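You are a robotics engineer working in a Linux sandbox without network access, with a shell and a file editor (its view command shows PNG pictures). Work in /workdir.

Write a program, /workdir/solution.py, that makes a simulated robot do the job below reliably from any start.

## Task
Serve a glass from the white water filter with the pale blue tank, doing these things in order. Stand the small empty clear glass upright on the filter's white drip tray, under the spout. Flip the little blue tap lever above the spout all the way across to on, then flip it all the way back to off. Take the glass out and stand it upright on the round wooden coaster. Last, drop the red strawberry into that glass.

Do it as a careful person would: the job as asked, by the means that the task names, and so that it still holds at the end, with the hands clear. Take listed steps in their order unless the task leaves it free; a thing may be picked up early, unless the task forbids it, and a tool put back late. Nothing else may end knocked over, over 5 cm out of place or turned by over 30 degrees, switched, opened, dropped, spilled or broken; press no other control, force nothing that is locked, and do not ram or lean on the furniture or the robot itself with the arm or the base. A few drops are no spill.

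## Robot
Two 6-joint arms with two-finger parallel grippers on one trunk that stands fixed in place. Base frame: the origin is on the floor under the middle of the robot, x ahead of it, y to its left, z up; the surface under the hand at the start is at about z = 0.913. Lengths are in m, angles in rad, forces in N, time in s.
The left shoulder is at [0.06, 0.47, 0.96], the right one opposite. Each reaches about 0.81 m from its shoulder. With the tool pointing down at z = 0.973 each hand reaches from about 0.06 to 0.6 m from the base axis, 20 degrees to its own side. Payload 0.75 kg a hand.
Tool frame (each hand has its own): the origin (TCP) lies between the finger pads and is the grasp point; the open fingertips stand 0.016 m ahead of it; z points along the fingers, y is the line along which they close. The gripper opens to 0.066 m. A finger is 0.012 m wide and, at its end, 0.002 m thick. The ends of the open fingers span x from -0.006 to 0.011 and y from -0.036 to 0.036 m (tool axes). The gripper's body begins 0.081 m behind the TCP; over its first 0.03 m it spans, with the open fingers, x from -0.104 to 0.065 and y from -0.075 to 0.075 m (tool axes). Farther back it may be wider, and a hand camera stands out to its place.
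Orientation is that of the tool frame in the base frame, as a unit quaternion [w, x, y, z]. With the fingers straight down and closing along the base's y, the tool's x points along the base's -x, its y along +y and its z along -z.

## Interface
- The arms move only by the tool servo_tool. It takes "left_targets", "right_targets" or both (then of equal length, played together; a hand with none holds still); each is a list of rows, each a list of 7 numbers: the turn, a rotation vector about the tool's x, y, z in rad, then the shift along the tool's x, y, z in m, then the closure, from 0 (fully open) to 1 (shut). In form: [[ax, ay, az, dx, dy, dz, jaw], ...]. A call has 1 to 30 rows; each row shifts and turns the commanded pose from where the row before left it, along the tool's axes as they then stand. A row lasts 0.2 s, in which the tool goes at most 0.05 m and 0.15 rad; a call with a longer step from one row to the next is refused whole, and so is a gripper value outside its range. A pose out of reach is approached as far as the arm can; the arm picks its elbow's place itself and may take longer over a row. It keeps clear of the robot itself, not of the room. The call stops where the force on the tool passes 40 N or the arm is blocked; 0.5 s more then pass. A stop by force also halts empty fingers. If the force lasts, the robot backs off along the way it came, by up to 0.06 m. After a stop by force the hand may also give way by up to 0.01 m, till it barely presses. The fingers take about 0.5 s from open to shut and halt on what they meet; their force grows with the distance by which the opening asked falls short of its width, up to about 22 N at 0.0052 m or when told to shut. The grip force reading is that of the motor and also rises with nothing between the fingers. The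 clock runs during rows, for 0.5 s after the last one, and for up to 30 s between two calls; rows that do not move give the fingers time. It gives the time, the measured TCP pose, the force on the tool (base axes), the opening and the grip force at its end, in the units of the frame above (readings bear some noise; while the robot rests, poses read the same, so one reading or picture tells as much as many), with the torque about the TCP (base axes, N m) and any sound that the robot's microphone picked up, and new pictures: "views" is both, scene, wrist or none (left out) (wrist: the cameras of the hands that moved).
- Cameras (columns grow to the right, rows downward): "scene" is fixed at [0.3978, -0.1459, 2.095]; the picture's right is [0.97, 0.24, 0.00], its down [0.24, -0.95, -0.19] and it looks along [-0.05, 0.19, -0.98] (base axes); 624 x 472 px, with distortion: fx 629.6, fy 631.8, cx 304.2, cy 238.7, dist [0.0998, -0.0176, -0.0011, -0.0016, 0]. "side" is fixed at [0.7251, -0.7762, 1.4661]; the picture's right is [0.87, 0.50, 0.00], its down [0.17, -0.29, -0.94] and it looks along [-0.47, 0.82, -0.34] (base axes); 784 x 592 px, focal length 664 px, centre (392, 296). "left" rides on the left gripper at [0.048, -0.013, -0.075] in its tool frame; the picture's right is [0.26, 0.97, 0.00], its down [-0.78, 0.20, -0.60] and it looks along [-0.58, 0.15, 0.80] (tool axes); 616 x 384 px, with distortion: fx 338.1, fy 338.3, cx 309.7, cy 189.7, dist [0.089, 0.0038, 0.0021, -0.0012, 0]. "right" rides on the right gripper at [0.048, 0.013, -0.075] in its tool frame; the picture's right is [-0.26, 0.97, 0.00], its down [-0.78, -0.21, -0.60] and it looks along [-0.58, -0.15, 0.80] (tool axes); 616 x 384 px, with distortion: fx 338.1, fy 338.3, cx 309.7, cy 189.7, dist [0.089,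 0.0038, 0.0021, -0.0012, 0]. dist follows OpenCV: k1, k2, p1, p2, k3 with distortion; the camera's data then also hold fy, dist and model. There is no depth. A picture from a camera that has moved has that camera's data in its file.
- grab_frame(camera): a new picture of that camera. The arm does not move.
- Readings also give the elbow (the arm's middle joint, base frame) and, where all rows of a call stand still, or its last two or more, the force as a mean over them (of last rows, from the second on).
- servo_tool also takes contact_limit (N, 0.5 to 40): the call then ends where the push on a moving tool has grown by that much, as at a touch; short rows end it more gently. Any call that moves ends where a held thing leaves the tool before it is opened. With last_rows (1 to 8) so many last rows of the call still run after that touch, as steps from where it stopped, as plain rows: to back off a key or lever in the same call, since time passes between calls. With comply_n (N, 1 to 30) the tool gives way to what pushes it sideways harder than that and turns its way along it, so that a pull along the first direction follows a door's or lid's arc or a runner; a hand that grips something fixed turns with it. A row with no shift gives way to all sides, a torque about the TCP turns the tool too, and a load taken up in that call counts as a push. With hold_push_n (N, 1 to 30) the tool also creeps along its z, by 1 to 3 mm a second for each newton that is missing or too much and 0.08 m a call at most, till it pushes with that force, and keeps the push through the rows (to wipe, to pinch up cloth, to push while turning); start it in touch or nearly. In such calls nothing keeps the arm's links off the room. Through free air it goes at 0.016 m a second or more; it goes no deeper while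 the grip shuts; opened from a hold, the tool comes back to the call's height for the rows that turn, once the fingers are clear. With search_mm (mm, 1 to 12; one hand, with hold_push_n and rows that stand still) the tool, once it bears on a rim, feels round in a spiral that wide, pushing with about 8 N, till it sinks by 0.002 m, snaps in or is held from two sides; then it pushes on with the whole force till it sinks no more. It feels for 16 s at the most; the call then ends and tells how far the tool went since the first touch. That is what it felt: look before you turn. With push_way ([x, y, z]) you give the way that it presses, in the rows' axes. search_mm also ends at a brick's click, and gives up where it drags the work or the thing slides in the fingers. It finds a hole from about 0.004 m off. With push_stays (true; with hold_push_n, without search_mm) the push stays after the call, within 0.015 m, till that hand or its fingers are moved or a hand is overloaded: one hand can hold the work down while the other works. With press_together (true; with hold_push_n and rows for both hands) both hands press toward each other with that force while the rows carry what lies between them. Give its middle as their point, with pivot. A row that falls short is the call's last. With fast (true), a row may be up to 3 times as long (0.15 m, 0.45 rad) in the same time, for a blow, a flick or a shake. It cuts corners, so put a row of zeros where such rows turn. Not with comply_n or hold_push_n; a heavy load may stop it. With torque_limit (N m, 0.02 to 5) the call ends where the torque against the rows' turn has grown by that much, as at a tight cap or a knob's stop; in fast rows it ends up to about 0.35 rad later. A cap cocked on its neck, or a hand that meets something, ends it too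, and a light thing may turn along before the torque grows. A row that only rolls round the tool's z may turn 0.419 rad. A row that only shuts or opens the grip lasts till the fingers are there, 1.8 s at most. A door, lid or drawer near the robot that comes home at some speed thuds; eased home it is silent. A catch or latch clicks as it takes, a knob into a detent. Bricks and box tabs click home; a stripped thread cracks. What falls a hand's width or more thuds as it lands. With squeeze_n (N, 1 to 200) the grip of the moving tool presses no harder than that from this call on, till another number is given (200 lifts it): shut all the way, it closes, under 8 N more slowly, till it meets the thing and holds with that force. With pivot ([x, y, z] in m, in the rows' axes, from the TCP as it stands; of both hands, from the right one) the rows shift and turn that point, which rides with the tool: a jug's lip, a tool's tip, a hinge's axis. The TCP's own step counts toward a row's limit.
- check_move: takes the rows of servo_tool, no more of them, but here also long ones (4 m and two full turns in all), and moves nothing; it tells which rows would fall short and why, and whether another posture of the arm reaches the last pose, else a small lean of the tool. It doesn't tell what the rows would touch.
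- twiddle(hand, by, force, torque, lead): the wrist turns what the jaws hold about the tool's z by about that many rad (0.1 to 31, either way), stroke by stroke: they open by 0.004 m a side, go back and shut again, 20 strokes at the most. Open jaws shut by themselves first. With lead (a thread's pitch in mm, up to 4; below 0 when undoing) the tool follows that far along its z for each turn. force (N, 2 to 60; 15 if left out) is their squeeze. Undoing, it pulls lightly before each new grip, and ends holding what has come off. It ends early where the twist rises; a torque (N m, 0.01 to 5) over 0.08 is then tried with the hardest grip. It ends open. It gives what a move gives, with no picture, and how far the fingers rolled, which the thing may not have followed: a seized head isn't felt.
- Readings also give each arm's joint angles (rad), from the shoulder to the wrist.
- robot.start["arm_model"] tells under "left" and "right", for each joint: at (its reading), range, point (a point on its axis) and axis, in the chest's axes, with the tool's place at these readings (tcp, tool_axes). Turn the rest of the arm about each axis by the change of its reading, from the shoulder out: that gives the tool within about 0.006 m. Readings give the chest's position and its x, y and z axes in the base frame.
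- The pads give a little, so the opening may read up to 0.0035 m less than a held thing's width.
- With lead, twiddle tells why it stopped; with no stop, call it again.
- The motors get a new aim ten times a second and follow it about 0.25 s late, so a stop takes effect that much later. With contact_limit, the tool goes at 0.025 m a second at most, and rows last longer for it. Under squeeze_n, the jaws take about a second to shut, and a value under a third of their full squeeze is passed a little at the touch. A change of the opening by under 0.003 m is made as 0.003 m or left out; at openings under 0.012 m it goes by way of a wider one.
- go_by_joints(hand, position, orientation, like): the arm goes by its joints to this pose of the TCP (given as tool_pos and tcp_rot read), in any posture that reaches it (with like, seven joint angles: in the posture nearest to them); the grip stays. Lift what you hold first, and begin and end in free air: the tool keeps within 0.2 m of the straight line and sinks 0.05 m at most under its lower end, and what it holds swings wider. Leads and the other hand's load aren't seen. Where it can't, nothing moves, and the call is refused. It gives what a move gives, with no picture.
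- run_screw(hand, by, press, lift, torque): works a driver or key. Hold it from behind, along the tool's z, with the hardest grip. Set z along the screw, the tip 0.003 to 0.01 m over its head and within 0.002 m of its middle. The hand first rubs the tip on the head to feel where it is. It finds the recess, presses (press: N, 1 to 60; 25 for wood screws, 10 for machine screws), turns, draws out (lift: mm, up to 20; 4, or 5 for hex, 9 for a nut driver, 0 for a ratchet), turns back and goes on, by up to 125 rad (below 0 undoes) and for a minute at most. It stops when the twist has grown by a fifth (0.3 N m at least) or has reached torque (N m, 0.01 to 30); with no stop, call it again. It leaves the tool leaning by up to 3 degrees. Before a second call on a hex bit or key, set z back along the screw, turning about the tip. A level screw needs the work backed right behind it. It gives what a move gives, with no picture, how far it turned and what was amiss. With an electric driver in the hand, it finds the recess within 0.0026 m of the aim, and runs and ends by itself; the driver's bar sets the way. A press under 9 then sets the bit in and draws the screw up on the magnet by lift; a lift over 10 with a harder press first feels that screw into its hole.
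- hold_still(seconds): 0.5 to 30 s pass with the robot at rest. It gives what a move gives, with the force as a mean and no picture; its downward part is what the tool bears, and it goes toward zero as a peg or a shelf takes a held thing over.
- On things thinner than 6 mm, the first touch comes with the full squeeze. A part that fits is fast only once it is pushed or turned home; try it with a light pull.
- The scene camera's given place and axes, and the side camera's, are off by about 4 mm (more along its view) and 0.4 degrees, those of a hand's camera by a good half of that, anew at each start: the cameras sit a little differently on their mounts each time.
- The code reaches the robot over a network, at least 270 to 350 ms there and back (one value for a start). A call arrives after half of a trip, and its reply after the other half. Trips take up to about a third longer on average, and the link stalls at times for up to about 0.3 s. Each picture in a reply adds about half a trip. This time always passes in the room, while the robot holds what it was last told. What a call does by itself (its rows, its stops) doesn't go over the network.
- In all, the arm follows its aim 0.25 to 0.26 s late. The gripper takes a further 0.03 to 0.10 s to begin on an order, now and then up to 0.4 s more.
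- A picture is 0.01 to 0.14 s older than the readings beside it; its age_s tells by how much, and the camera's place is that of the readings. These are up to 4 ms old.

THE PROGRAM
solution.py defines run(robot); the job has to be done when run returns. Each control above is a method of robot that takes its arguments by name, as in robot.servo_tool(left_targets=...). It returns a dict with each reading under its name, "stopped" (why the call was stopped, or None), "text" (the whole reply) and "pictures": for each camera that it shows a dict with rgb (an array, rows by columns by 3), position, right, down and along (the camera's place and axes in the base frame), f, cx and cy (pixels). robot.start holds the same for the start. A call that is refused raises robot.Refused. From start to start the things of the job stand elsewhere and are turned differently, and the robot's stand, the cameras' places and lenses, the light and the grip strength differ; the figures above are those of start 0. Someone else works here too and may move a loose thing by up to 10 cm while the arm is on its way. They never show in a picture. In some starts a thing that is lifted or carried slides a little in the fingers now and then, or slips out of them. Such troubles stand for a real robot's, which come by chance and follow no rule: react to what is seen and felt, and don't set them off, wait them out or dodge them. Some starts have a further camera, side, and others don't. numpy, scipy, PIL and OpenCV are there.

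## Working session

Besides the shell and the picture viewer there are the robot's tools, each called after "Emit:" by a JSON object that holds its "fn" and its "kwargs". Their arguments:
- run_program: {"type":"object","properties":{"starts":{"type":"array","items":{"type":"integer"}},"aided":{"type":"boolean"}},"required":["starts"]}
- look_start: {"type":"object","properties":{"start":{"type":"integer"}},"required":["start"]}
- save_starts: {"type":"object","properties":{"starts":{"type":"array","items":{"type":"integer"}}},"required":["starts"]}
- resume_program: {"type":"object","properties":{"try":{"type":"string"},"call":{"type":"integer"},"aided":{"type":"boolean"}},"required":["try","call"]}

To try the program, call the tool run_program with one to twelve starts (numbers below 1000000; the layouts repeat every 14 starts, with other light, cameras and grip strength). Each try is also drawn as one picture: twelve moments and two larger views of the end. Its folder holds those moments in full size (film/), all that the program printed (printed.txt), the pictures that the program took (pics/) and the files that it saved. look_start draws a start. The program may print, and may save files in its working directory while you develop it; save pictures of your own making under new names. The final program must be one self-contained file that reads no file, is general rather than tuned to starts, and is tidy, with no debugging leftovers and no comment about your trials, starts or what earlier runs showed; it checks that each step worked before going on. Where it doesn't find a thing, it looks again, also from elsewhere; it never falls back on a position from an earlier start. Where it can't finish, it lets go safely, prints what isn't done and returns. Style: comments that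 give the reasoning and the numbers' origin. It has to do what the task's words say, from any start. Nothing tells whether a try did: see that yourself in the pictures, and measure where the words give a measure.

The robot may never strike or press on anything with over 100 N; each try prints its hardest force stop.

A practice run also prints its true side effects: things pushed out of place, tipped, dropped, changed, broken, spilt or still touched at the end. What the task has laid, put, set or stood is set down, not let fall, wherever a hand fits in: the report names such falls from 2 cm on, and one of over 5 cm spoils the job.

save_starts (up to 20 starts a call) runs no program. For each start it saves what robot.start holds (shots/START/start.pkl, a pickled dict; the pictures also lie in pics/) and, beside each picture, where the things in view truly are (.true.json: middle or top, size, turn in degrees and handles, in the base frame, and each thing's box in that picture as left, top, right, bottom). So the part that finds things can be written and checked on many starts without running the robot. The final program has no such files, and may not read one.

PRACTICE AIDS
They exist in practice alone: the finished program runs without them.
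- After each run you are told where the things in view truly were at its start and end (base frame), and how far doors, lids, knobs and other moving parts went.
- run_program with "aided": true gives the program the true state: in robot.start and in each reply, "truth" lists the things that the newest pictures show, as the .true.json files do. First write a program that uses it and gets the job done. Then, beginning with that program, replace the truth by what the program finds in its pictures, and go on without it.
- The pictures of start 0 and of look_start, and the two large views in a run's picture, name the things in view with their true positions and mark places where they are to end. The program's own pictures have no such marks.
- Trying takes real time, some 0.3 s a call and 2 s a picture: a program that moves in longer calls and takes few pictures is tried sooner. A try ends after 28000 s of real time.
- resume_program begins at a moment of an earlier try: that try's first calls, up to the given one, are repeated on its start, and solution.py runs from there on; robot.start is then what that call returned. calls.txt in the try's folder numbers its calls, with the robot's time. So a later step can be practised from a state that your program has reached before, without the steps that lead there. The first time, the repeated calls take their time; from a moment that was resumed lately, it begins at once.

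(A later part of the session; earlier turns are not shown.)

View /workdir/pics/m0.png

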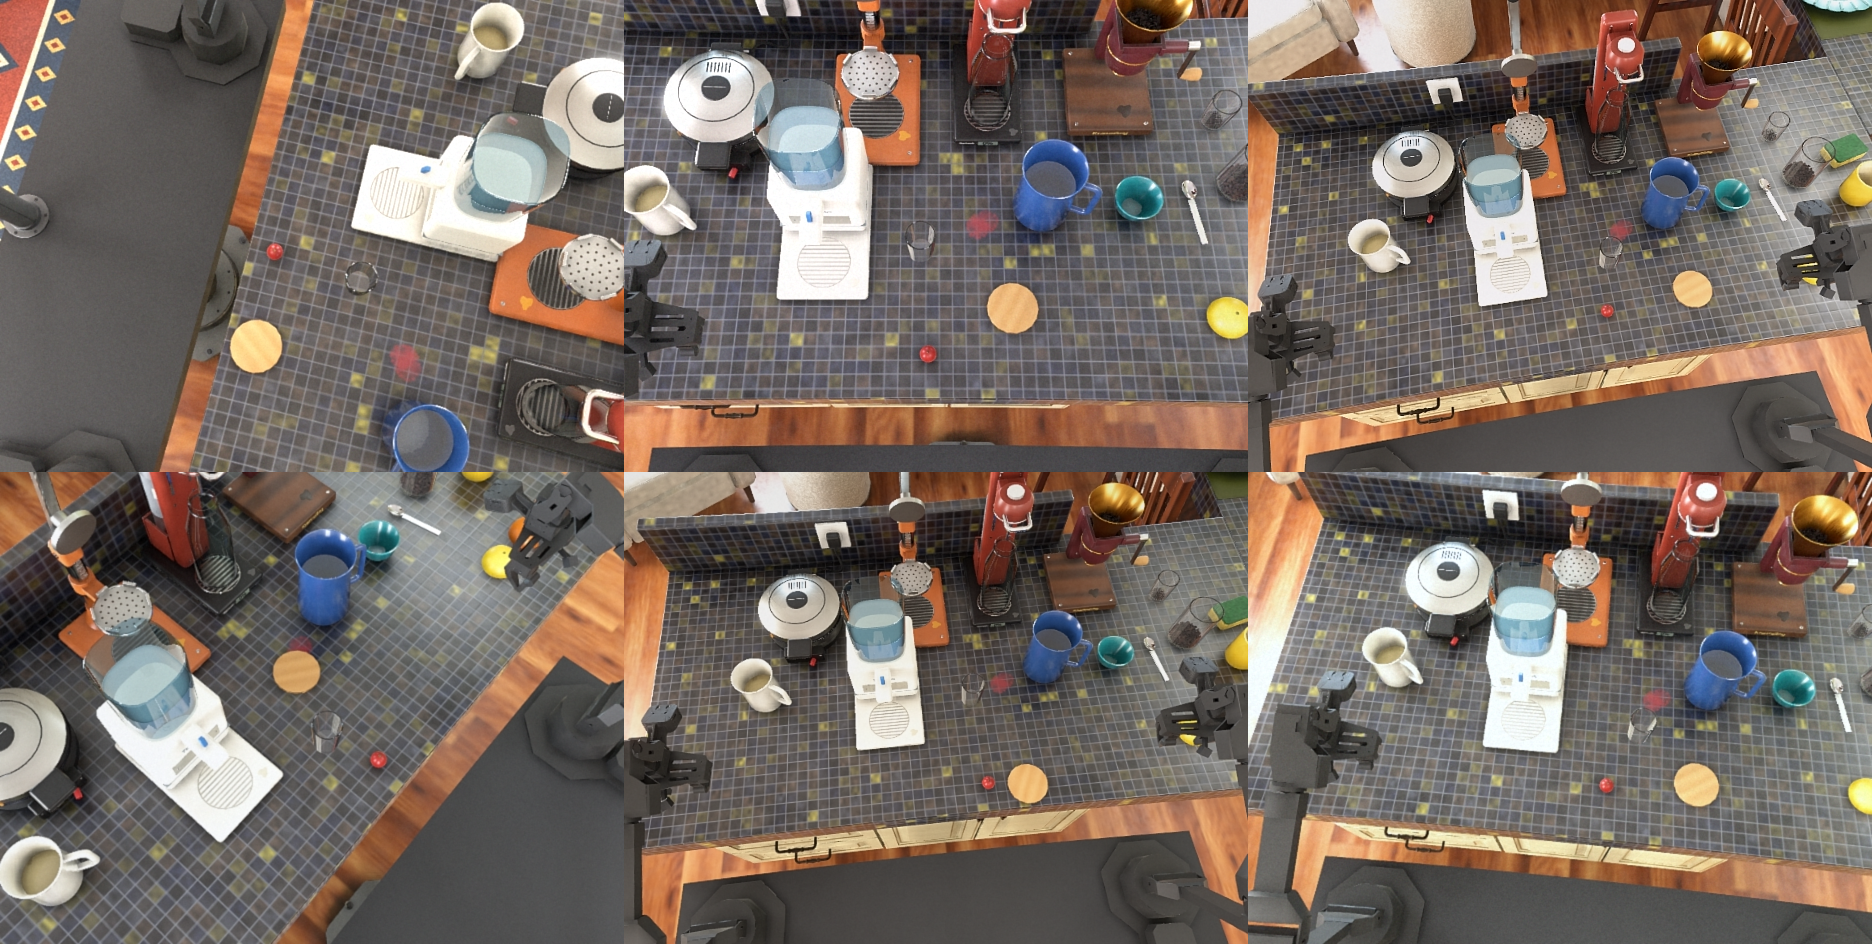

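View /workdir/pics/m6.png

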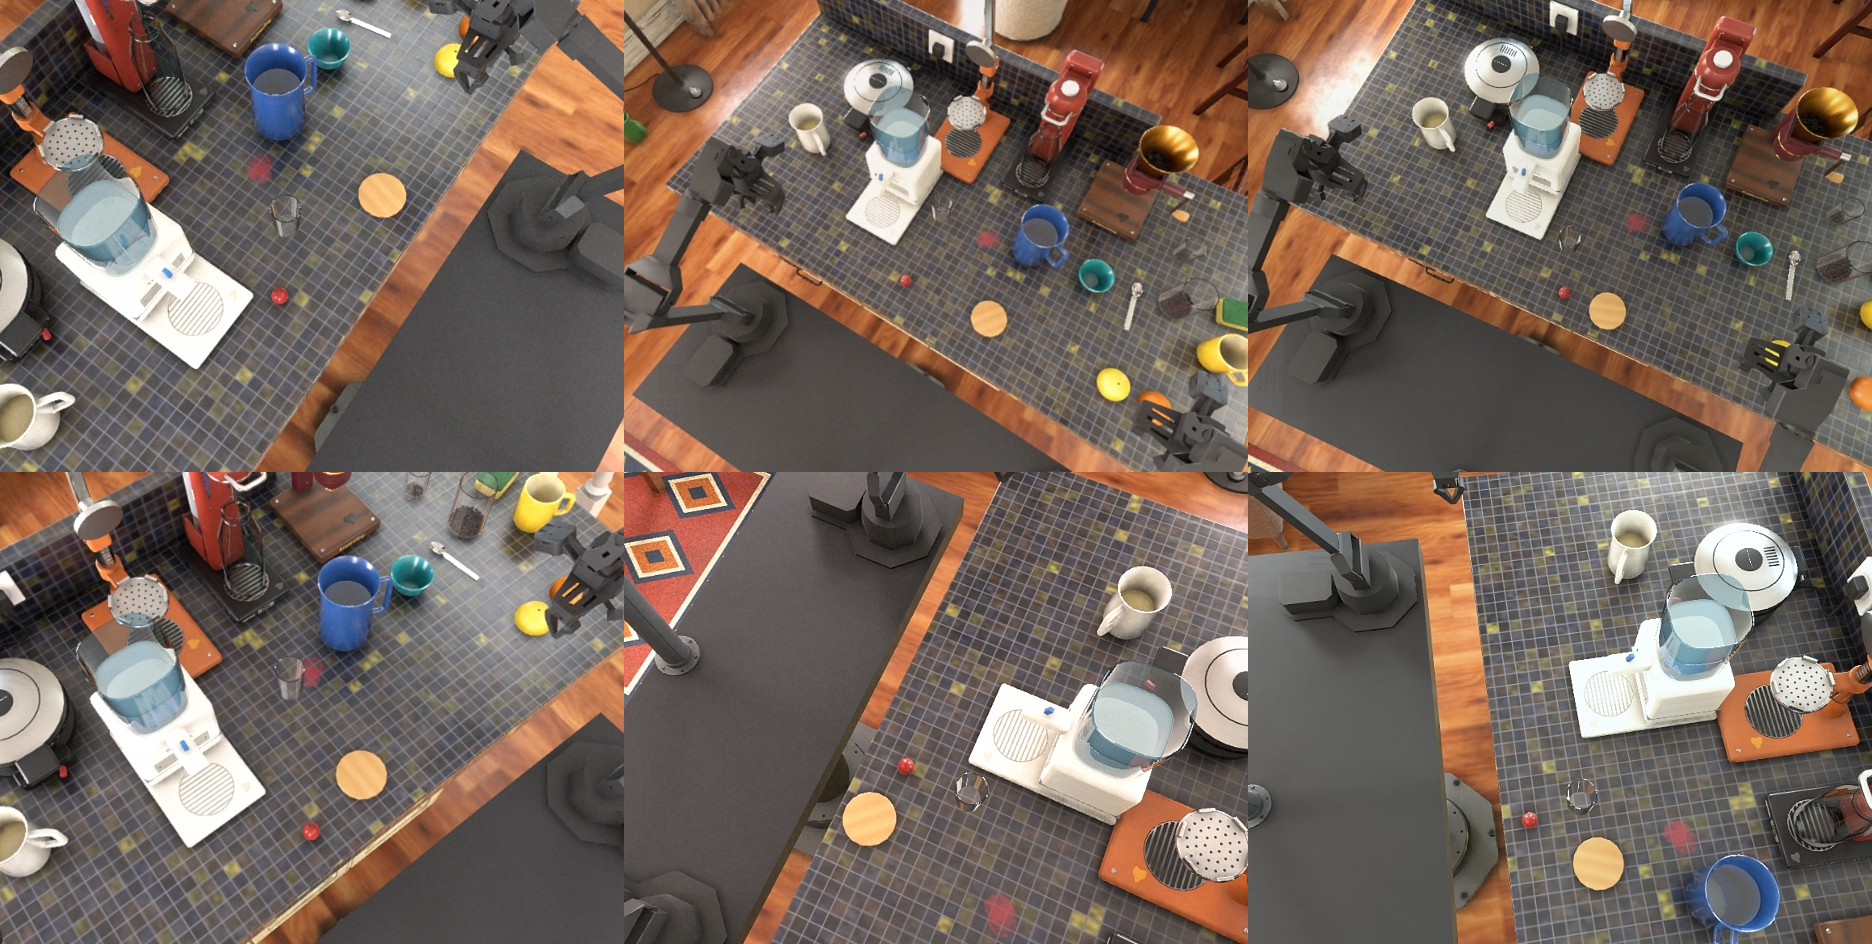

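View /workdir/pics/m12.png

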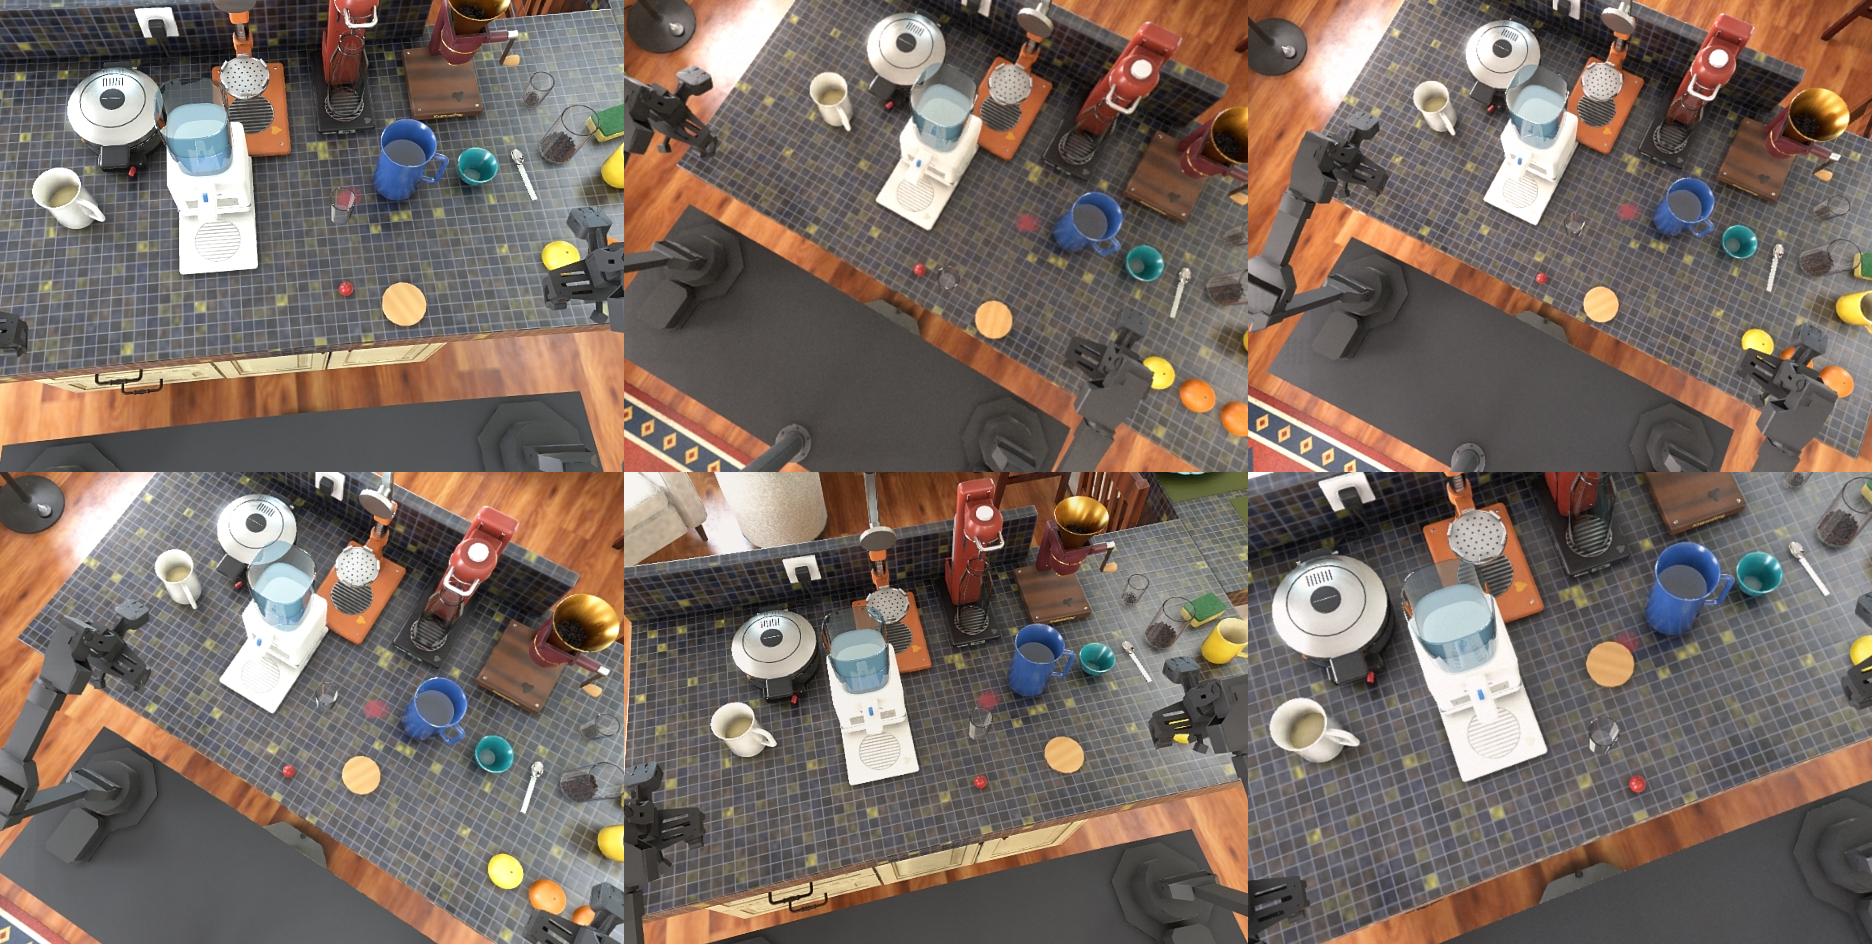

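```bash
cd /workdir; cat > dev_side.py <<'E'
import pickle, json, numpy as np, cv2
ims=[]
for s in range(20):
    d=pickle.load(open(f'shots/{s}/start.pkl','rb'))
    p=d['pictures']['side']; print(s,p['position'],p['along'],p['f'],p['rgb'].shape, [ (d['pictures'][k]['f'],d['pictures'][k]['cx'],d['pictures'][k]['rgb'].shape) for k in ('left','right')])
    ims.append(p['rgb'])
for k in range(0,12,6):
    g=[cv2.resize(i,(624,472)) for i in ims[k:k+6]]
    cv2.imwrite(f'pics/s{k}.png',np.vstack([np.hstack(g[:3]),np.hstack(g[3:])])[...,::-1])
cv2.imwrite('pics/z.png',cv2.resize(ims[0][200:520,470:784],None,fx=4,fy=4,interpolation=cv2.INTER_CUBIC)[...,::-1])
E
python3 dev_side.py
```

```text
0 [ 0.7251 -0.7762  1.4661] [-0.4663  0.8172 -0.3387] 664.5 (592, 784, 3) [(338.1, 309.7, (384, 616, 3)), (338.1, 309.7, (384, 616, 3))]
1 [0.5027 0.8502 1.5253] [-0.0921 -0.8763 -0.4729] 596.4 (592, 784, 3) [(338.1, 309.7, (384, 616, 3)), (338.1, 309.7, (384, 616, 3))]
2 [ 0.5148 -0.888   1.4792] [-0.2058  0.8816 -0.4248] 527.8 (592, 784, 3) [(338.1, 309.7, (384, 616, 3)), (338.1, 309.7, (384, 616, 3))]
3 [ 0.462  -0.8821  1.4773] [-0.0382  0.9428 -0.3311] 707.5 (592, 784, 3) [(338.1, 309.7, (384, 616, 3)), (338.1, 309.7, (384, 616, 3))]
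4 [ 0.8436 -0.6708  1.5426] [-0.6023  0.668  -0.4371] 652.6 (592, 784, 3) [(338.1, 309.7, (384, 616, 3)), (338.1, 309.7, (384, 616, 3))]
5 [0.4886 0.8447 1.5354] [-0.0853 -0.8947 -0.4384] 668.5 (592, 784, 3) [(338.1, 309.7, (384, 616, 3)), (338.1, 309.7, (384, 616, 3))]
6 [0.5359 0.8673 1.4191] [-0.2157 -0.9395 -0.2662] 694.0 (592, 784, 3) [(338.1, 309.7, (384, 616, 3)), (338.1, 309.7, (384, 616, 3))]
7 [ 0.3613 -0.9111  1.3619] [-0.0342  0.9729 -0.2288] 727.3 (592, 784, 3) [(338.1, 309.7, (384, 616, 3)), (338.1, 309.7, (384, 616, 3))]
8 [ 0.8041 -0.7553  1.3925] [-0.57    0.7778 -0.2648] 651.3 (592, 784, 3) [(338.1, 309.7, (384, 616, 3)), (338.1, 309.7, (384, 616, 3))]
9 [ 0.8565 -0.6854  1.5517] [-0.5983  0.6813 -0.4217] 692.3 (592, 784, 3) [(338.1, 309.7, (384, 616, 3)), (338.1, 309.7, (384, 616, 3))]
10 [ 0.8609 -0.6732  1.4953] [-0.6378  0.6753 -0.3703] 675.2 (592, 784, 3) [(338.1, 309.7, (384, 616, 3)), (338.1, 309.7, (384, 616, 3))]
11 [ 0.786  -1.176   1.5328] [-0.3289  0.8899 -0.316 ] 813.3 (592, 784, 3) [(338.1, 309.7, (384, 616, 3)), (338.1, 309.7, (384, 616, 3))]
12 [ 0.6433 -0.8758  1.3245] [-0.3318  0.9162 -0.2246] 614.4 (592, 784, 3) [(338.1, 309.7, (384, 616, 3)), (338.1, 309.7, (384, 616, 3))]
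13 [ 0.7376 -1.1018  1.6616] [-0.3454  0.831  -0.4361] 813.3 (592, 784, 3) [(338.1, 309.7, (384, 616, 3)), (338.1, 309.7, (384, 616, 3))]
14 [ 1.012  -0.5447  1.4436] [-0.7912  0.5331 -0.2998] 636.6 (592, 784, 3) [(338.1, 309.7, (384, 616, 3)), (338.1, 309.7, (384, 616, 3))]
15 [0.5472 0.8615 1.4721] [-0.207  -0.8927 -0.4004] 567.6 (592, 784, 3) [(338.1, 309.7, (384, 616, 3)), (338.1, 309.7, (384, 616, 3))]
16 [ 0.5849 -0.8923  1.4109] [-0.2592  0.899  -0.353 ] 537.3 (592, 784, 3) [(338.1, 309.7, (384, 616, 3)), (338.1, 309.7, (384, 616, 3))]
17 [ 0.5242 -0.8939  1.4117] [-0.1939  0.9429 -0.2708] 696.7 (592, 784, 3) [(338.1, 309.7, (384, 616, 3)), (338.1, 309.7, (384, 616, 3))]
18 [ 0.7373 -0.7434  1.5383] [-0.4736  0.764  -0.4382] 627.7 (592, 784, 3) [(338.1, 309.7, (384, 616, 3)), (338.1, 309.7, (384, 616, 3))]
19 [ 0.5655 -0.8716  1.4196] [-0.2525  0.9153 -0.3137] 626.9 (592, 784, 3) [(338.1, 309.7, (384, 616, 3)), (338.1, 309.7, (384, 616, 3))]
```

View /workdir/pics/s0.png

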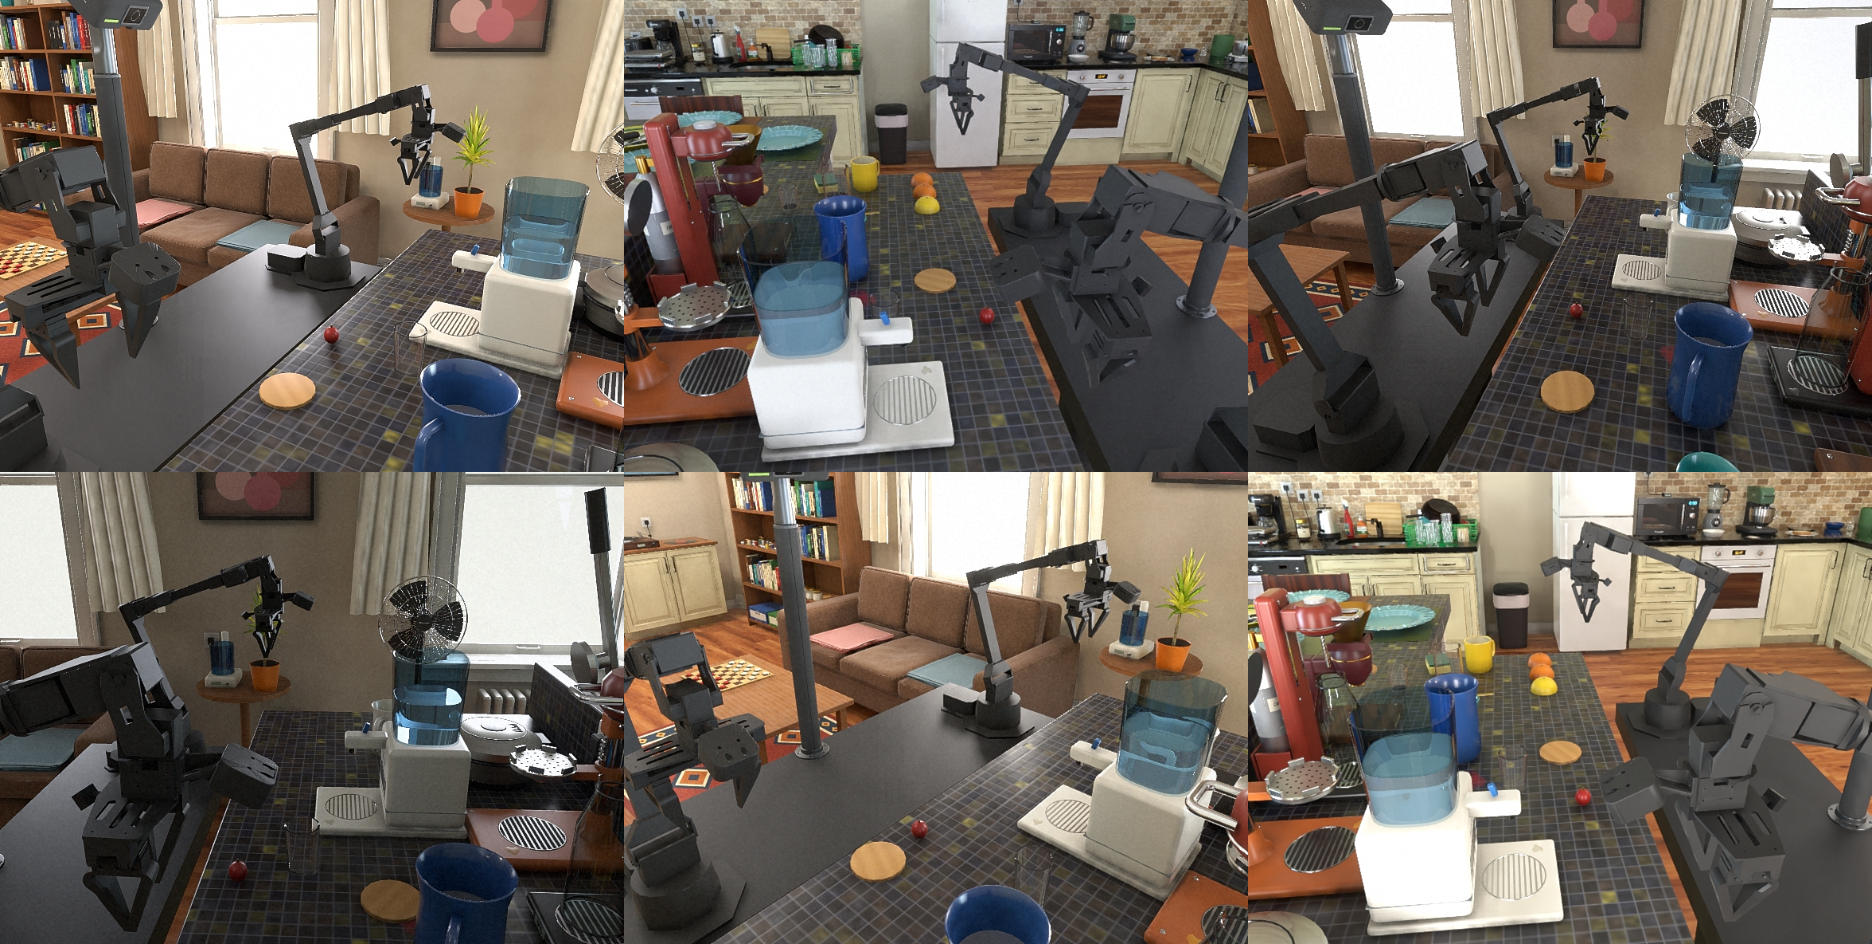

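View /workdir/pics/z.png

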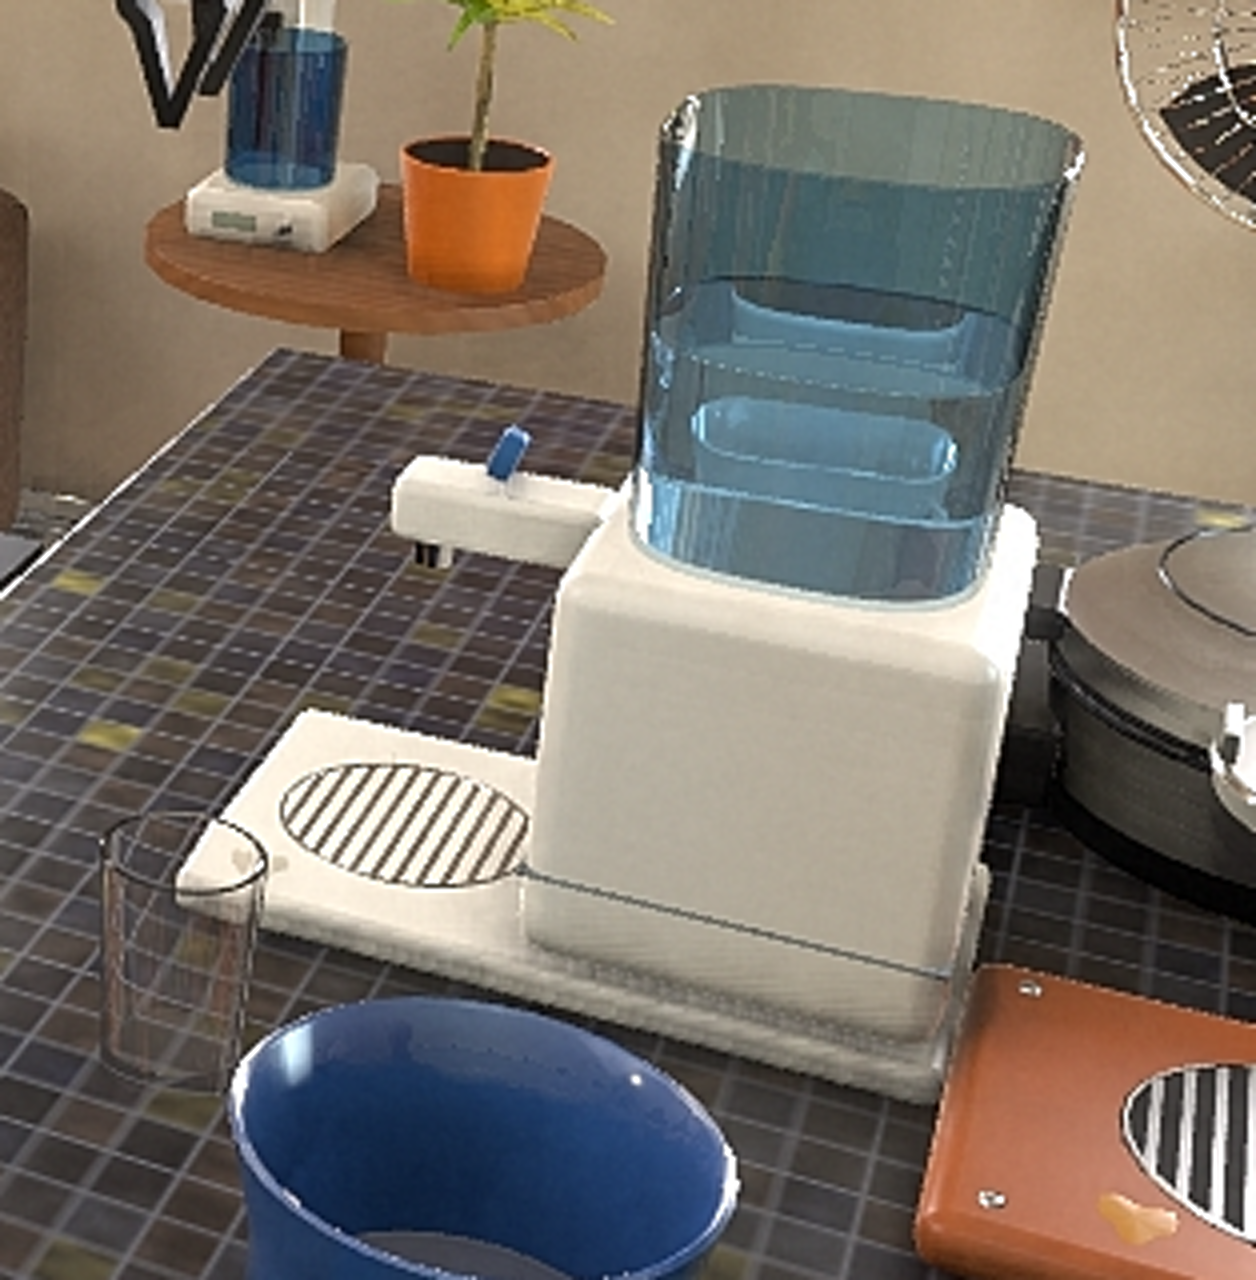

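```bash
mkdir -p /workdir/dev; cd /workdir; mv dev_*.py dev/; cat > dev/lib0.py <<'E'
import numpy as np, cv2, pickle, time
from scipy.spatial.transform import Rotation as Rot
SH={'left':np.array([0.06,0.47,0.96]),'right':np.array([0.06,-0.47,0.96])}
SG={'left':np.array([-1,1,1,-1,1,-1.]),'right':np.ones(6)}
L1=np.hypot(0.06,0.3); A1=np.arctan2(0.06,0.3); L2=0.3; L3=0.2
LO=np.array([-3.054,-1.815,0.035,-3.054,-1.8326,-3.054]); HI=np.array([3.054,1.2217,3.1067,3.054,2.199,3.054])
def Rx(a): c,s=np.cos(a),np.sin(a); return np.array([[1,0,0],[0,c,-s],[0,s,c]])
def Ry(a): c,s=np.cos(a),np.sin(a); return np.array([[c,0,s],[0,1,0],[-s,0,c]])
def Rz(a): c,s=np.cos(a),np.sin(a); return np.array([[c,-s,0],[s,c,0],[0,0,1]])
def wrap(a): return (a+np.pi)%(2*np.pi)-np.pi
def fk(h,q):
    B=Rz(q[0]); e=SH[h]+B@Ry(q[1]+A1)@[0,0,L1]; F=B@Ry(q[1]+q[2]); w=e+F@[0,0,L2]
    R=F@Rz(q[3])@Ry(q[4])@Rz(q[5]); return R,w+R@[0,0,L3]
def ik(h,R,p):
    w=p-R[:,2]*L3-SH[h]; r=np.hypot(w[0],w[1]); d=np.linalg.norm(w)
    if d>L1+L2: return []
    q0=np.arctan2(w[1],w[0]); a=np.arctan2(r,w[2])
    u=a-np.arccos((L1**2+d*d-L2**2)/(2*L1*d)); f=a+np.arccos((L2**2+d*d-L1**2)/(2*L2*d))
    q1=u-A1; q2=f-q1; M=(Rz(q0)@Ry(f)).T@R
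    b=np.arccos(np.clip(M[2,2],-1,1)); a=np.arctan2(M[1,2],M[0,2]); c=np.arctan2(M[2,1],-M[2,0])
    return [np.array([q0,q1,q2,a,b,c]),np.array([q0,q1,q2,wrap(a+np.pi),-b,wrap(c+np.pi)])]
def aim(yaw,tilt,roll=0): return Rz(yaw)@Ry(np.pi/2+tilt)@Rz(roll)
def q2R(q): return Rot.from_quat([q[1],q[2],q[3],q[0]]).as_matrix()
def R2q(R): x,y,z,w=Rot.from_matrix(R).as_quat(); return [w,x,y,z]
D=np.radians
class Bot:
    def __init__(s,robot):
        s.r=robot; s.last=robot.start; s.log=[]
        s.cmd={h:s.pose(h) for h in SH}; s.jaw={h:0. for h in SH}
    def pose(s,h): return q2R(s.last[h+'_tcp_rot']),np.array(s.last[h+'_tool_pos'])
    def q(s,h): return np.delete(np.array(s.last[h+'_joint angles']),2)*SG[h]
    def note(s,h,tag):
        R,p=s.pose(h); Rc,pc=s.cmd[h]
        print(tag,h,'t',s.last['clock'],'p',p,'dp',np.round((p-pc)*1e3,1),'dR',np.round(np.degrees(Rot.from_matrix(R@Rc.T).as_rotvec()),1),'q',np.round(np.degrees(s.q(h))),'F',s.last[h+'_force'],'w',s.last[h+'_width'],s.last[h+'_gripper_force'],s.last['stopped'])
        s.log.append((tag,h,s.cmd[h],dict(s.last)))
    def rows(s,h,R,p,jaw=None,v=0.03,w=0.12):
        R0,p0=s.cmd[h]; rv=Rot.from_matrix(R0.T@R).as_rotvec()
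        n=int(max(1,np.ceil(np.linalg.norm(p-p0)/v),np.ceil(np.linalg.norm(rv)/w)))
        if jaw is not None: s.jaw[h]=jaw
        out=[]
        for i in range(n):
            Ri=R0@Rot.from_rotvec(rv*i/n).as_matrix()
            out.append([*map(float,rv/n),*map(float,Ri.T@(p-p0)/n),s.jaw[h]])
        s.cmd[h]=(R,np.array(p,float)); return out
    def move(s,h,R,p,jaw=None,v=0.03,w=0.12,tag='mv',views='none',still=0,**k):
        rows=s.rows(h,R,np.array(p,float),jaw,v,w)+[[0,0,0,0,0,0,s.jaw[h]]]*still
        while rows:
            s.last=s.r.servo_tool(**{h+'_targets':rows[:30]},views=views if len(rows)<=30 else 'none',**k); rows=rows[30:]
        s.note(h,tag); return s.last
    def joints(s,h,R,p,branch=0,tag='gj'):
        q=ik(h,R,np.array(p,float))[branch]*SG[h]
        s.last=s.r.go_by_joints(hand=h,position=[float(x) for x in p],orientation=R2q(R),like=[float(x) for x in np.insert(q,2,0)])
        s.cmd[h]=(R,np.array(p,float)); s.note(h,tag)
    def grab(s,c,h,tag='grab'):
        r=s.r.grab_frame(camera=c); s.log.append((tag,h,s.cmd[h],{**s.last,**r})); return r
    def save(s): pickle.dump(s.log,open('log.pkl','wb'))
E
cat > dev/e1.py <<'E'
def run(robot):
    b=Bot(robot); T={t['name']:t for t in robot.start['truth']} if isinstance(robot.start['truth'],list) else None
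    print(type(robot.start['truth']), str(robot.start['truth'])[:300])
    g=np.array([0.467,0.016,0.998])
    try:
        for h,yaw in (('left',-D(25)),('right',D(25))):
            s=1 if h=='right' else -1
            home=b.cmd[h]
            b.move(h,aim(yaw,D(90)),[0.30,-s*0.15,1.16],views='wrist')
            b.move(h,*b.cmd[h],tag='zero')
            b.move(h,*b.cmd[h],tag='zero')
            for tilt in (60,25):
                R=aim(yaw,D(tilt)); b.move(h,R,g-R[:,2]*0.06+[0,0,0.04],views='both')
            b.move(h,aim(yaw,D(45)),[0.36,-s*0.05,1.16])
            R=aim(yaw,D(45),np.pi); print(np.degrees(ik(h,R,np.array([0.36,-s*0.05,1.16]))))
            b.joints(h,R,[0.36,-s*0.05,1.16])
            b.move(h,*b.cmd[h],tag='zero',views='both')
            b.move(h,R,g-R[:,2]*0.06+[0,0,0.04],views='both')
            b.move(h,R,g-R[:,2]*0.03+[0,0,0.005],views='both')
            b.move(h,R,[0.36,-s*0.05,1.16],views='wrist')
            b.joints(h,*home)
        print(b.last['text'])
        r=b.grab('scene','left'); print(r.keys(), r['text'])
    finally: b.save()
E
cat dev/lib0.py dev/e1.py > solution.py
```

```text
(no output)
```

Emit:
{"fn": "run_program", "kwargs": {"starts": [0], "aided": true}}

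```text
start 0: the program ran to its end; ended at 53 s after 25 calls; force stops 0; side effects: none; picture: runs/002_start0/film.png
truly, at the start (base frame, m): juice glass middle [0.467, 0.016, 0.956], turned -62.0 degrees; water filter stand top [0.5, 0.2, 0.929], turned -90.0 degrees; water filter tap middle [0.524, 0.2, 1.094], turned to -0.0 degrees (shut 0.0, open 38.0); coaster middle [0.311, -0.142, 0.916], turned -33.0 degrees; strawberry middle [0.302, 0.034, 0.93], turned -139.0 degrees; lemon half middle [0.4, -0.55, 0.931], turned -90.0 degrees; orange half middle [0.4, -0.65, 0.931], turned -90.0 degrees; batter jug middle [0.59, 0.494, 0.973], turned -120.0 degrees; orange half middle [0.4, -0.75, 0.931], turned -90.0 degrees; grounds cup middle [0.62, -0.4, 0.938], turned -90.0 degrees; teaspoon middle [0.608, -0.52, 0.918], turned -82.0 degrees; filter tank middle [0.633, 0.2, 1.158], turned -90.0 degrees; water pitcher middle [0.614, -0.237, 0.998], turned -110.0 degrees; mug middle [0.579, -0.743, 0.961], turned -130.0 degrees; coffee bean jar middle [0.67, -0.61, 0.973], turned -90.0 degrees
truly, at the end (base frame, m): juice glass middle [0.467, 0.016, 0.956], turned -62.0 degrees; water filter stand top [0.5, 0.2, 0.929], turned -90.0 degrees; water filter tap middle [0.524, 0.2, 1.094], turned to -0.0 degrees (shut 0.0, open 38.0); coaster middle [0.311, -0.142, 0.916], turned -33.0 degrees; strawberry middle [0.302, 0.034, 0.93], turned -139.0 degrees; lemon half middle [0.4, -0.55, 0.931], turned -90.0 degrees; orange half middle [0.4, -0.65, 0.931], turned -90.0 degrees; batter jug middle [0.59, 0.494, 0.973], turned -120.0 degrees; orange half middle [0.4, -0.75, 0.931], turned -90.0 degrees; grounds cup middle [0.62,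 -0.4, 0.938], turned -90.0 degrees; teaspoon middle [0.608, -0.52, 0.918], turned -82.0 degrees; filter tank middle [0.633, 0.2, 1.158], turned -90.0 degrees; water pitcher middle [0.614, -0.237, 0.998], turned -110.0 degrees; mug middle [0.579, -0.743, 0.961], turned -130.0 degrees; coffee bean jar middle [0.67, -0.61, 0.973], turned -90.0 degrees; waffle iron switch middle [0.684, 0.389, 0.935], turned to 0.0 degrees (shut 0.0, open 38.0)
truly, parts that move: water filter tap turns from 0 (shut) to 38 (open) degrees: -0 at the start, -0 to -0 on the way, -0 at the end; waffle iron switch turns from 0 (shut) to 38 (open) degrees: 0 at the start, 0 to 0 on the way, 0 at the end
] dR [-0.5 -0.2 -0.2] q [ 53.  13.  54.  -1. 114.  28.] F [-10.4, -14.9, -14.0] w 0.066 0.0 None
mv right t 33.6 p [0.4406 0.0019 1.0849] dp [ 0.8 -1.4 -5.1] dR [-1.4  0.4 -0.2] q [ 56.  43.  24. -15.  89.  28.] F [-11.3, -18.2, -8.0] w 0.066 0.0 None
mv right t 36.0 p [ 0.4219 -0.0044  1.0427] dp [  4.2   2.6 -20.7] dR [-2.3  0.9 -0.7] q [ 63.  19.  88. -69.  38.  82.] F [8.1, 18.8, -0.5] w 0.066 0.1 None
mv right t 38.2 p [ 0.3637 -0.0459  1.1365] dp [  3.7   4.1 -23.5] dR [-2.6  0.2 -0.3] q [ 65.  10.  72. -31.  65.  44.] F [1.1, -1.7, -9.5] w 0.066 0.0 None
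[[  64.49915588    8.55445445   71.13716565  -29.55041554   65.77716336
  -136.66861983]
 [  64.49915588    8.55445445   71.13716565  150.44958446  -65.77716336
    43.33138017]]
gj right t 41.6 p [ 0.3607 -0.0455  1.1397] dp [  0.7   4.5 -20.3] dR [-1.9  1.3 -0.1] q [  65.   10.   72.  -29.   66. -136.] F [-0.3, 3.0, -2.3] w 0.066 0.2 None
zero right t 42.6 p [ 0.3609 -0.0455  1.1401] dp [  0.9   4.5 -19.9] dR [-2.   1.3 -0.2] q [  65.   10.   72.  -29.   66. -136.] F [-0.6, 3.6, -3.1] w 0.066 0.1 None
mv right t 44.7 p [ 0.4269 -0.0044  1.0709] dp [-1.6 -2.5 -9.5] dR [-1.   0.9 -0.2] q [  59.   24.   66.  -29.   56. -137.] F [-10.5, -18.3, -7.5] w 0.066 0.0 None
mv right t 46.5 p [0.4457 0.0092 1.0209] dp [-2.1  2.2 -3.3] dR [-0.4  0.4  0.3] q [  58.   28.   68.  -31.   49. -134.] F [2.4, 4.5, 6.9] w 0.066 0.1 None
mv right t 48.9 p [ 0.3653 -0.0445  1.132 ] dp [  5.3   5.5 -28. ] dR [-2.5  1.3 -0.2] q [  64.   11.   72.  -30.   65. -136.] F [0.4, -2.1, -9.2] w 0.066 0.1 None
gj right t 52.0 p [ 0.3058 -0.4697  1.1537] dp [ 5.4  0.5 -4.4] dR [-0.3  0.8  0.6] q [  0. -18.  91.  -0. 109.  -1.] F [12.4, 1.8, 8.5] w 0.066 0.1 None
clock: 52.0
left_tool_pos: [0.3039, 0.4698, 1.1529]
left_tcp_rot: [-0.014, 0.003, 1.0, -0.001]
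left_force: [3.2, 0.3, 0.0]
left_wrist_torque: [0.05, -0.09, -0.01]
left_width: 0.066
left_gripper_force: 0.1
left_joint angles: [0.0, -0.318, 0.0, 1.588, 0.002, 1.899, -0.005]
left_elbow: [0.0231, 0.47, 1.2638]
right_tool_pos: [0.3058, -0.4697, 1.1537]
right_tcp_rot: [-0.011, -0.006, 1.0, -0.002]
right_force: [12.4, 1.8, 8.5]
right_wrist_torque: [-0.09, -0.37, -0.01]
right_width: 0.066
right_gripper_force: 0.1
right_joint angles: [0.003, -0.312, 0.0, 1.581, -0.003, 1.899, -0.01]
right_elbow: [0.024, -0.47, 1.264]
chest position: [0.0, -0.0001, 0.9599]
chest axes: [[1.0, 0.0, 0.0], [0.0, 1.0, 0.0], [0.0, 0.0, 1.0]]
dict_keys(['stopped', 'text', 'taken', 'truth', 'pictures']) taken
```

```bash
cd /workdir; ls runs/002_start0 runs/002_start0/pics | tr '\n' ' '; head -16 runs/002_start0/printed.txt | cut -c1-260; cat runs/002_start0/calls.txt | head -8 | cut -c1-200
cat > dev/mont.py <<'E'
import sys,cv2,numpy as np,os
def mont(ims,out,cols=3,w=616):
    ims=[cv2.resize(i,(w,int(i.shape[0]*w/i.shape[1])),interpolation=cv2.INTER_AREA if i.shape[1]>w else cv2.INTER_CUBIC) for i in ims]
    H=max(i.shape[0] for i in ims); ims=[cv2.copyMakeBorder(i,0,H-i.shape[0],0,0,0) for i in ims]
    while len(ims)%cols: ims.append(ims[0]*0)
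    cv2.imwrite(out,np.vstack([np.hstack(ims[k:k+cols]) for k in range(0,len(ims),cols)]))
if __name__=='__main__':
    ims=[]
    for f in sys.argv[4:]:
        i=cv2.imread(f); cv2.putText(i,os.path.basename(f),(5,18),0,0.6,(0,255,0),2); ims.append(i)
    mont(ims,sys.argv[1],int(sys.argv[2]),int(sys.argv[3]))
E
python3 dev/mont.py pics/a.png 3 616 $(ls runs/002_start0/pics/*left.png | head -8 | tail -7) $(ls runs/002_start0/pics/*right.png | tail -3 | head -2)
```

```text
runs/002_start0: calls.txt film film.png log.pkl pics printed.txt solution.py  runs/002_start0/pics: 000_left.json 000_left.png 000_right.json 000_right.png 000_scene.json 000_scene.png 000_side.json 000_side.png 001_left.json 001_left.png 005_left.json 005_left.png 005_scene.json 005_scene.png 006_left.json 006_left.png 006_scene.json 006_scene.png 010_left.json 010_left.png 010_scene.json 010_scene.png 011_left.json 011_left.png 011_scene.json 011_scene.png 012_left.json 012_left.png 012_scene.json 012_scene.png 013_left.json 013_left.png 016_right.json 016_right.png 020_right.json 020_right.png 020_scene.json 020_scene.png 021_right.json 021_right.png 021_scene.json 021_scene.png 025_right.json 025_right.png 025_scene.json 025_scene.png 026_right.json 026_right.png 026_scene.json 026_scene.png 027_right.json 027_right.png 027_scene.json 027_scene.png 028_right.json 028_right.png 031_scene.json 031_scene.png <class 'list'> [{'name': 'juice glass', 'centre': [0.467, 0.016, 0.956], 'size': [0.058, 0.058, 0.085], 'yaw': -62.0, 'tilt': 0, 'foot_top_z': [0.913, 0.998]}, {'name': 'water filter stand', 'top': [0.5, 0.2, 0.929], 'size': [0.1, 0.1], 'yaw': -90.0}, {'name':
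mv left t 3.0 p [0.2969 0.1481 1.1563] dp [-3.1 -1.9 -3.7] dR [ 0.8 -0.1  0.2] q [-54.  13.  54.   1. 114. -29.] F [-11.2, 15.4, -15.4] w 0.066 0.0 None
zero left t 4.2 p [0.2975 0.147  1.1565] dp [-2.5 -3.  -3.5] dR [ 0.7 -0.1  0.2] q [-54.  13.  54.   1. 114. -29.] F [-10.8, 13.9, -15.5] w 0.066 0.1 None
zero left t 5.3 p [0.2975 0.1469 1.1567] dp [-2.5 -3.1 -3.3] dR [ 0.7 -0.1  0.2] q [-54.  13.  53.   1. 114. -29.] F [-9.7, 13.4, -12.7] w 0.066 0.0 None
mv left t 7.6 p [0.4385 0.0311 1.0839] dp [-1.3  2.4 -6.1] dR [1.4 0.5 0.2] q [-54.  30.  46.  15.  78. -29.] F [-14.6, 21.5, -11.1] w 0.066 0.0 None
mv left t 10.0 p [0.4197 0.0372 1.0453] dp [  2.   -1.8 -18.1] dR [1.8 1.  0.7] q [-61.  14.  96.  72.  35. -86.] F [9.1, -16.5, -1.2] w 0.066 0.0 None
mv left t 12.0 p [0.3609 0.0474 1.1439] dp [  0.9  -2.6 -16.1] dR [2.  0.  0.2] q [-65.  10.  72.  30.  65. -44.] F [-2.8, 7.2, -8.7] w 0.066 0.0 None
[[ -64.49915588    8.55445445   71.13716565   29.55041554   65.77716336
   136.66861983]
 [ -64.49915588    8.55445445   71.13716565 -150.44958446  -65.77716336
   -43.33138017]]
gj left t 15.3 p [0.3603 0.0475 1.1458] dp [  0.3  -2.5 -14.2] dR [1.6 0.9 0. ] q [-65.  10.  72.  30.  66. 137.] F [-2.0, 3.9, -5.7] w 0.066 0.1 None
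zero left t 16.4 p [0.3603 0.0474 1.1461] dp [  0.3  -2.6 -13.9] dR [1.6 0.9 0. ] q [-65.  10.  72.  30.  66. 137.] F [-3.0, 6.1, -6.4] w 0.066 0.1 None
mv left t 18.4 p [0.4271 0.033  1.0763] dp [-1.4 -0.9 -4.1] dR [0.6 0.5 0.1] q [-58.  18.  74.  28.  53. 137.] F [-2.8, 1.5, 3.0] w 0.066 0.1 None
mv left t 20.3 p [0.4453 0.0236 1.0211] dp [-2.5 -1.4 -3.1] dR [ 0.4  0.5 -0.1] q [-56.  23.  77.  31.  45. 134.] F [2.1, -4.7, 6.5] w 0.066 0.1 None
mv left t 22.7 p [0.3612 0.0461 1.1327] dp [  1.2  -3.9 -27.3] dR [2.6 1.3 0.2] q [-65.  10.  73.  30.  65. 136.] F [-0.3, 2.4, -8.5] w 0.066 0.1 None
1 3.0 s servo_tool
2 4.2 s servo_tool
3 5.3 s servo_tool
4 7.6 s servo_tool
5 10.0 s servo_tool
6 12.0 s servo_tool
7 15.3 s go_by_joints
8 16.4 s servo_tool
```

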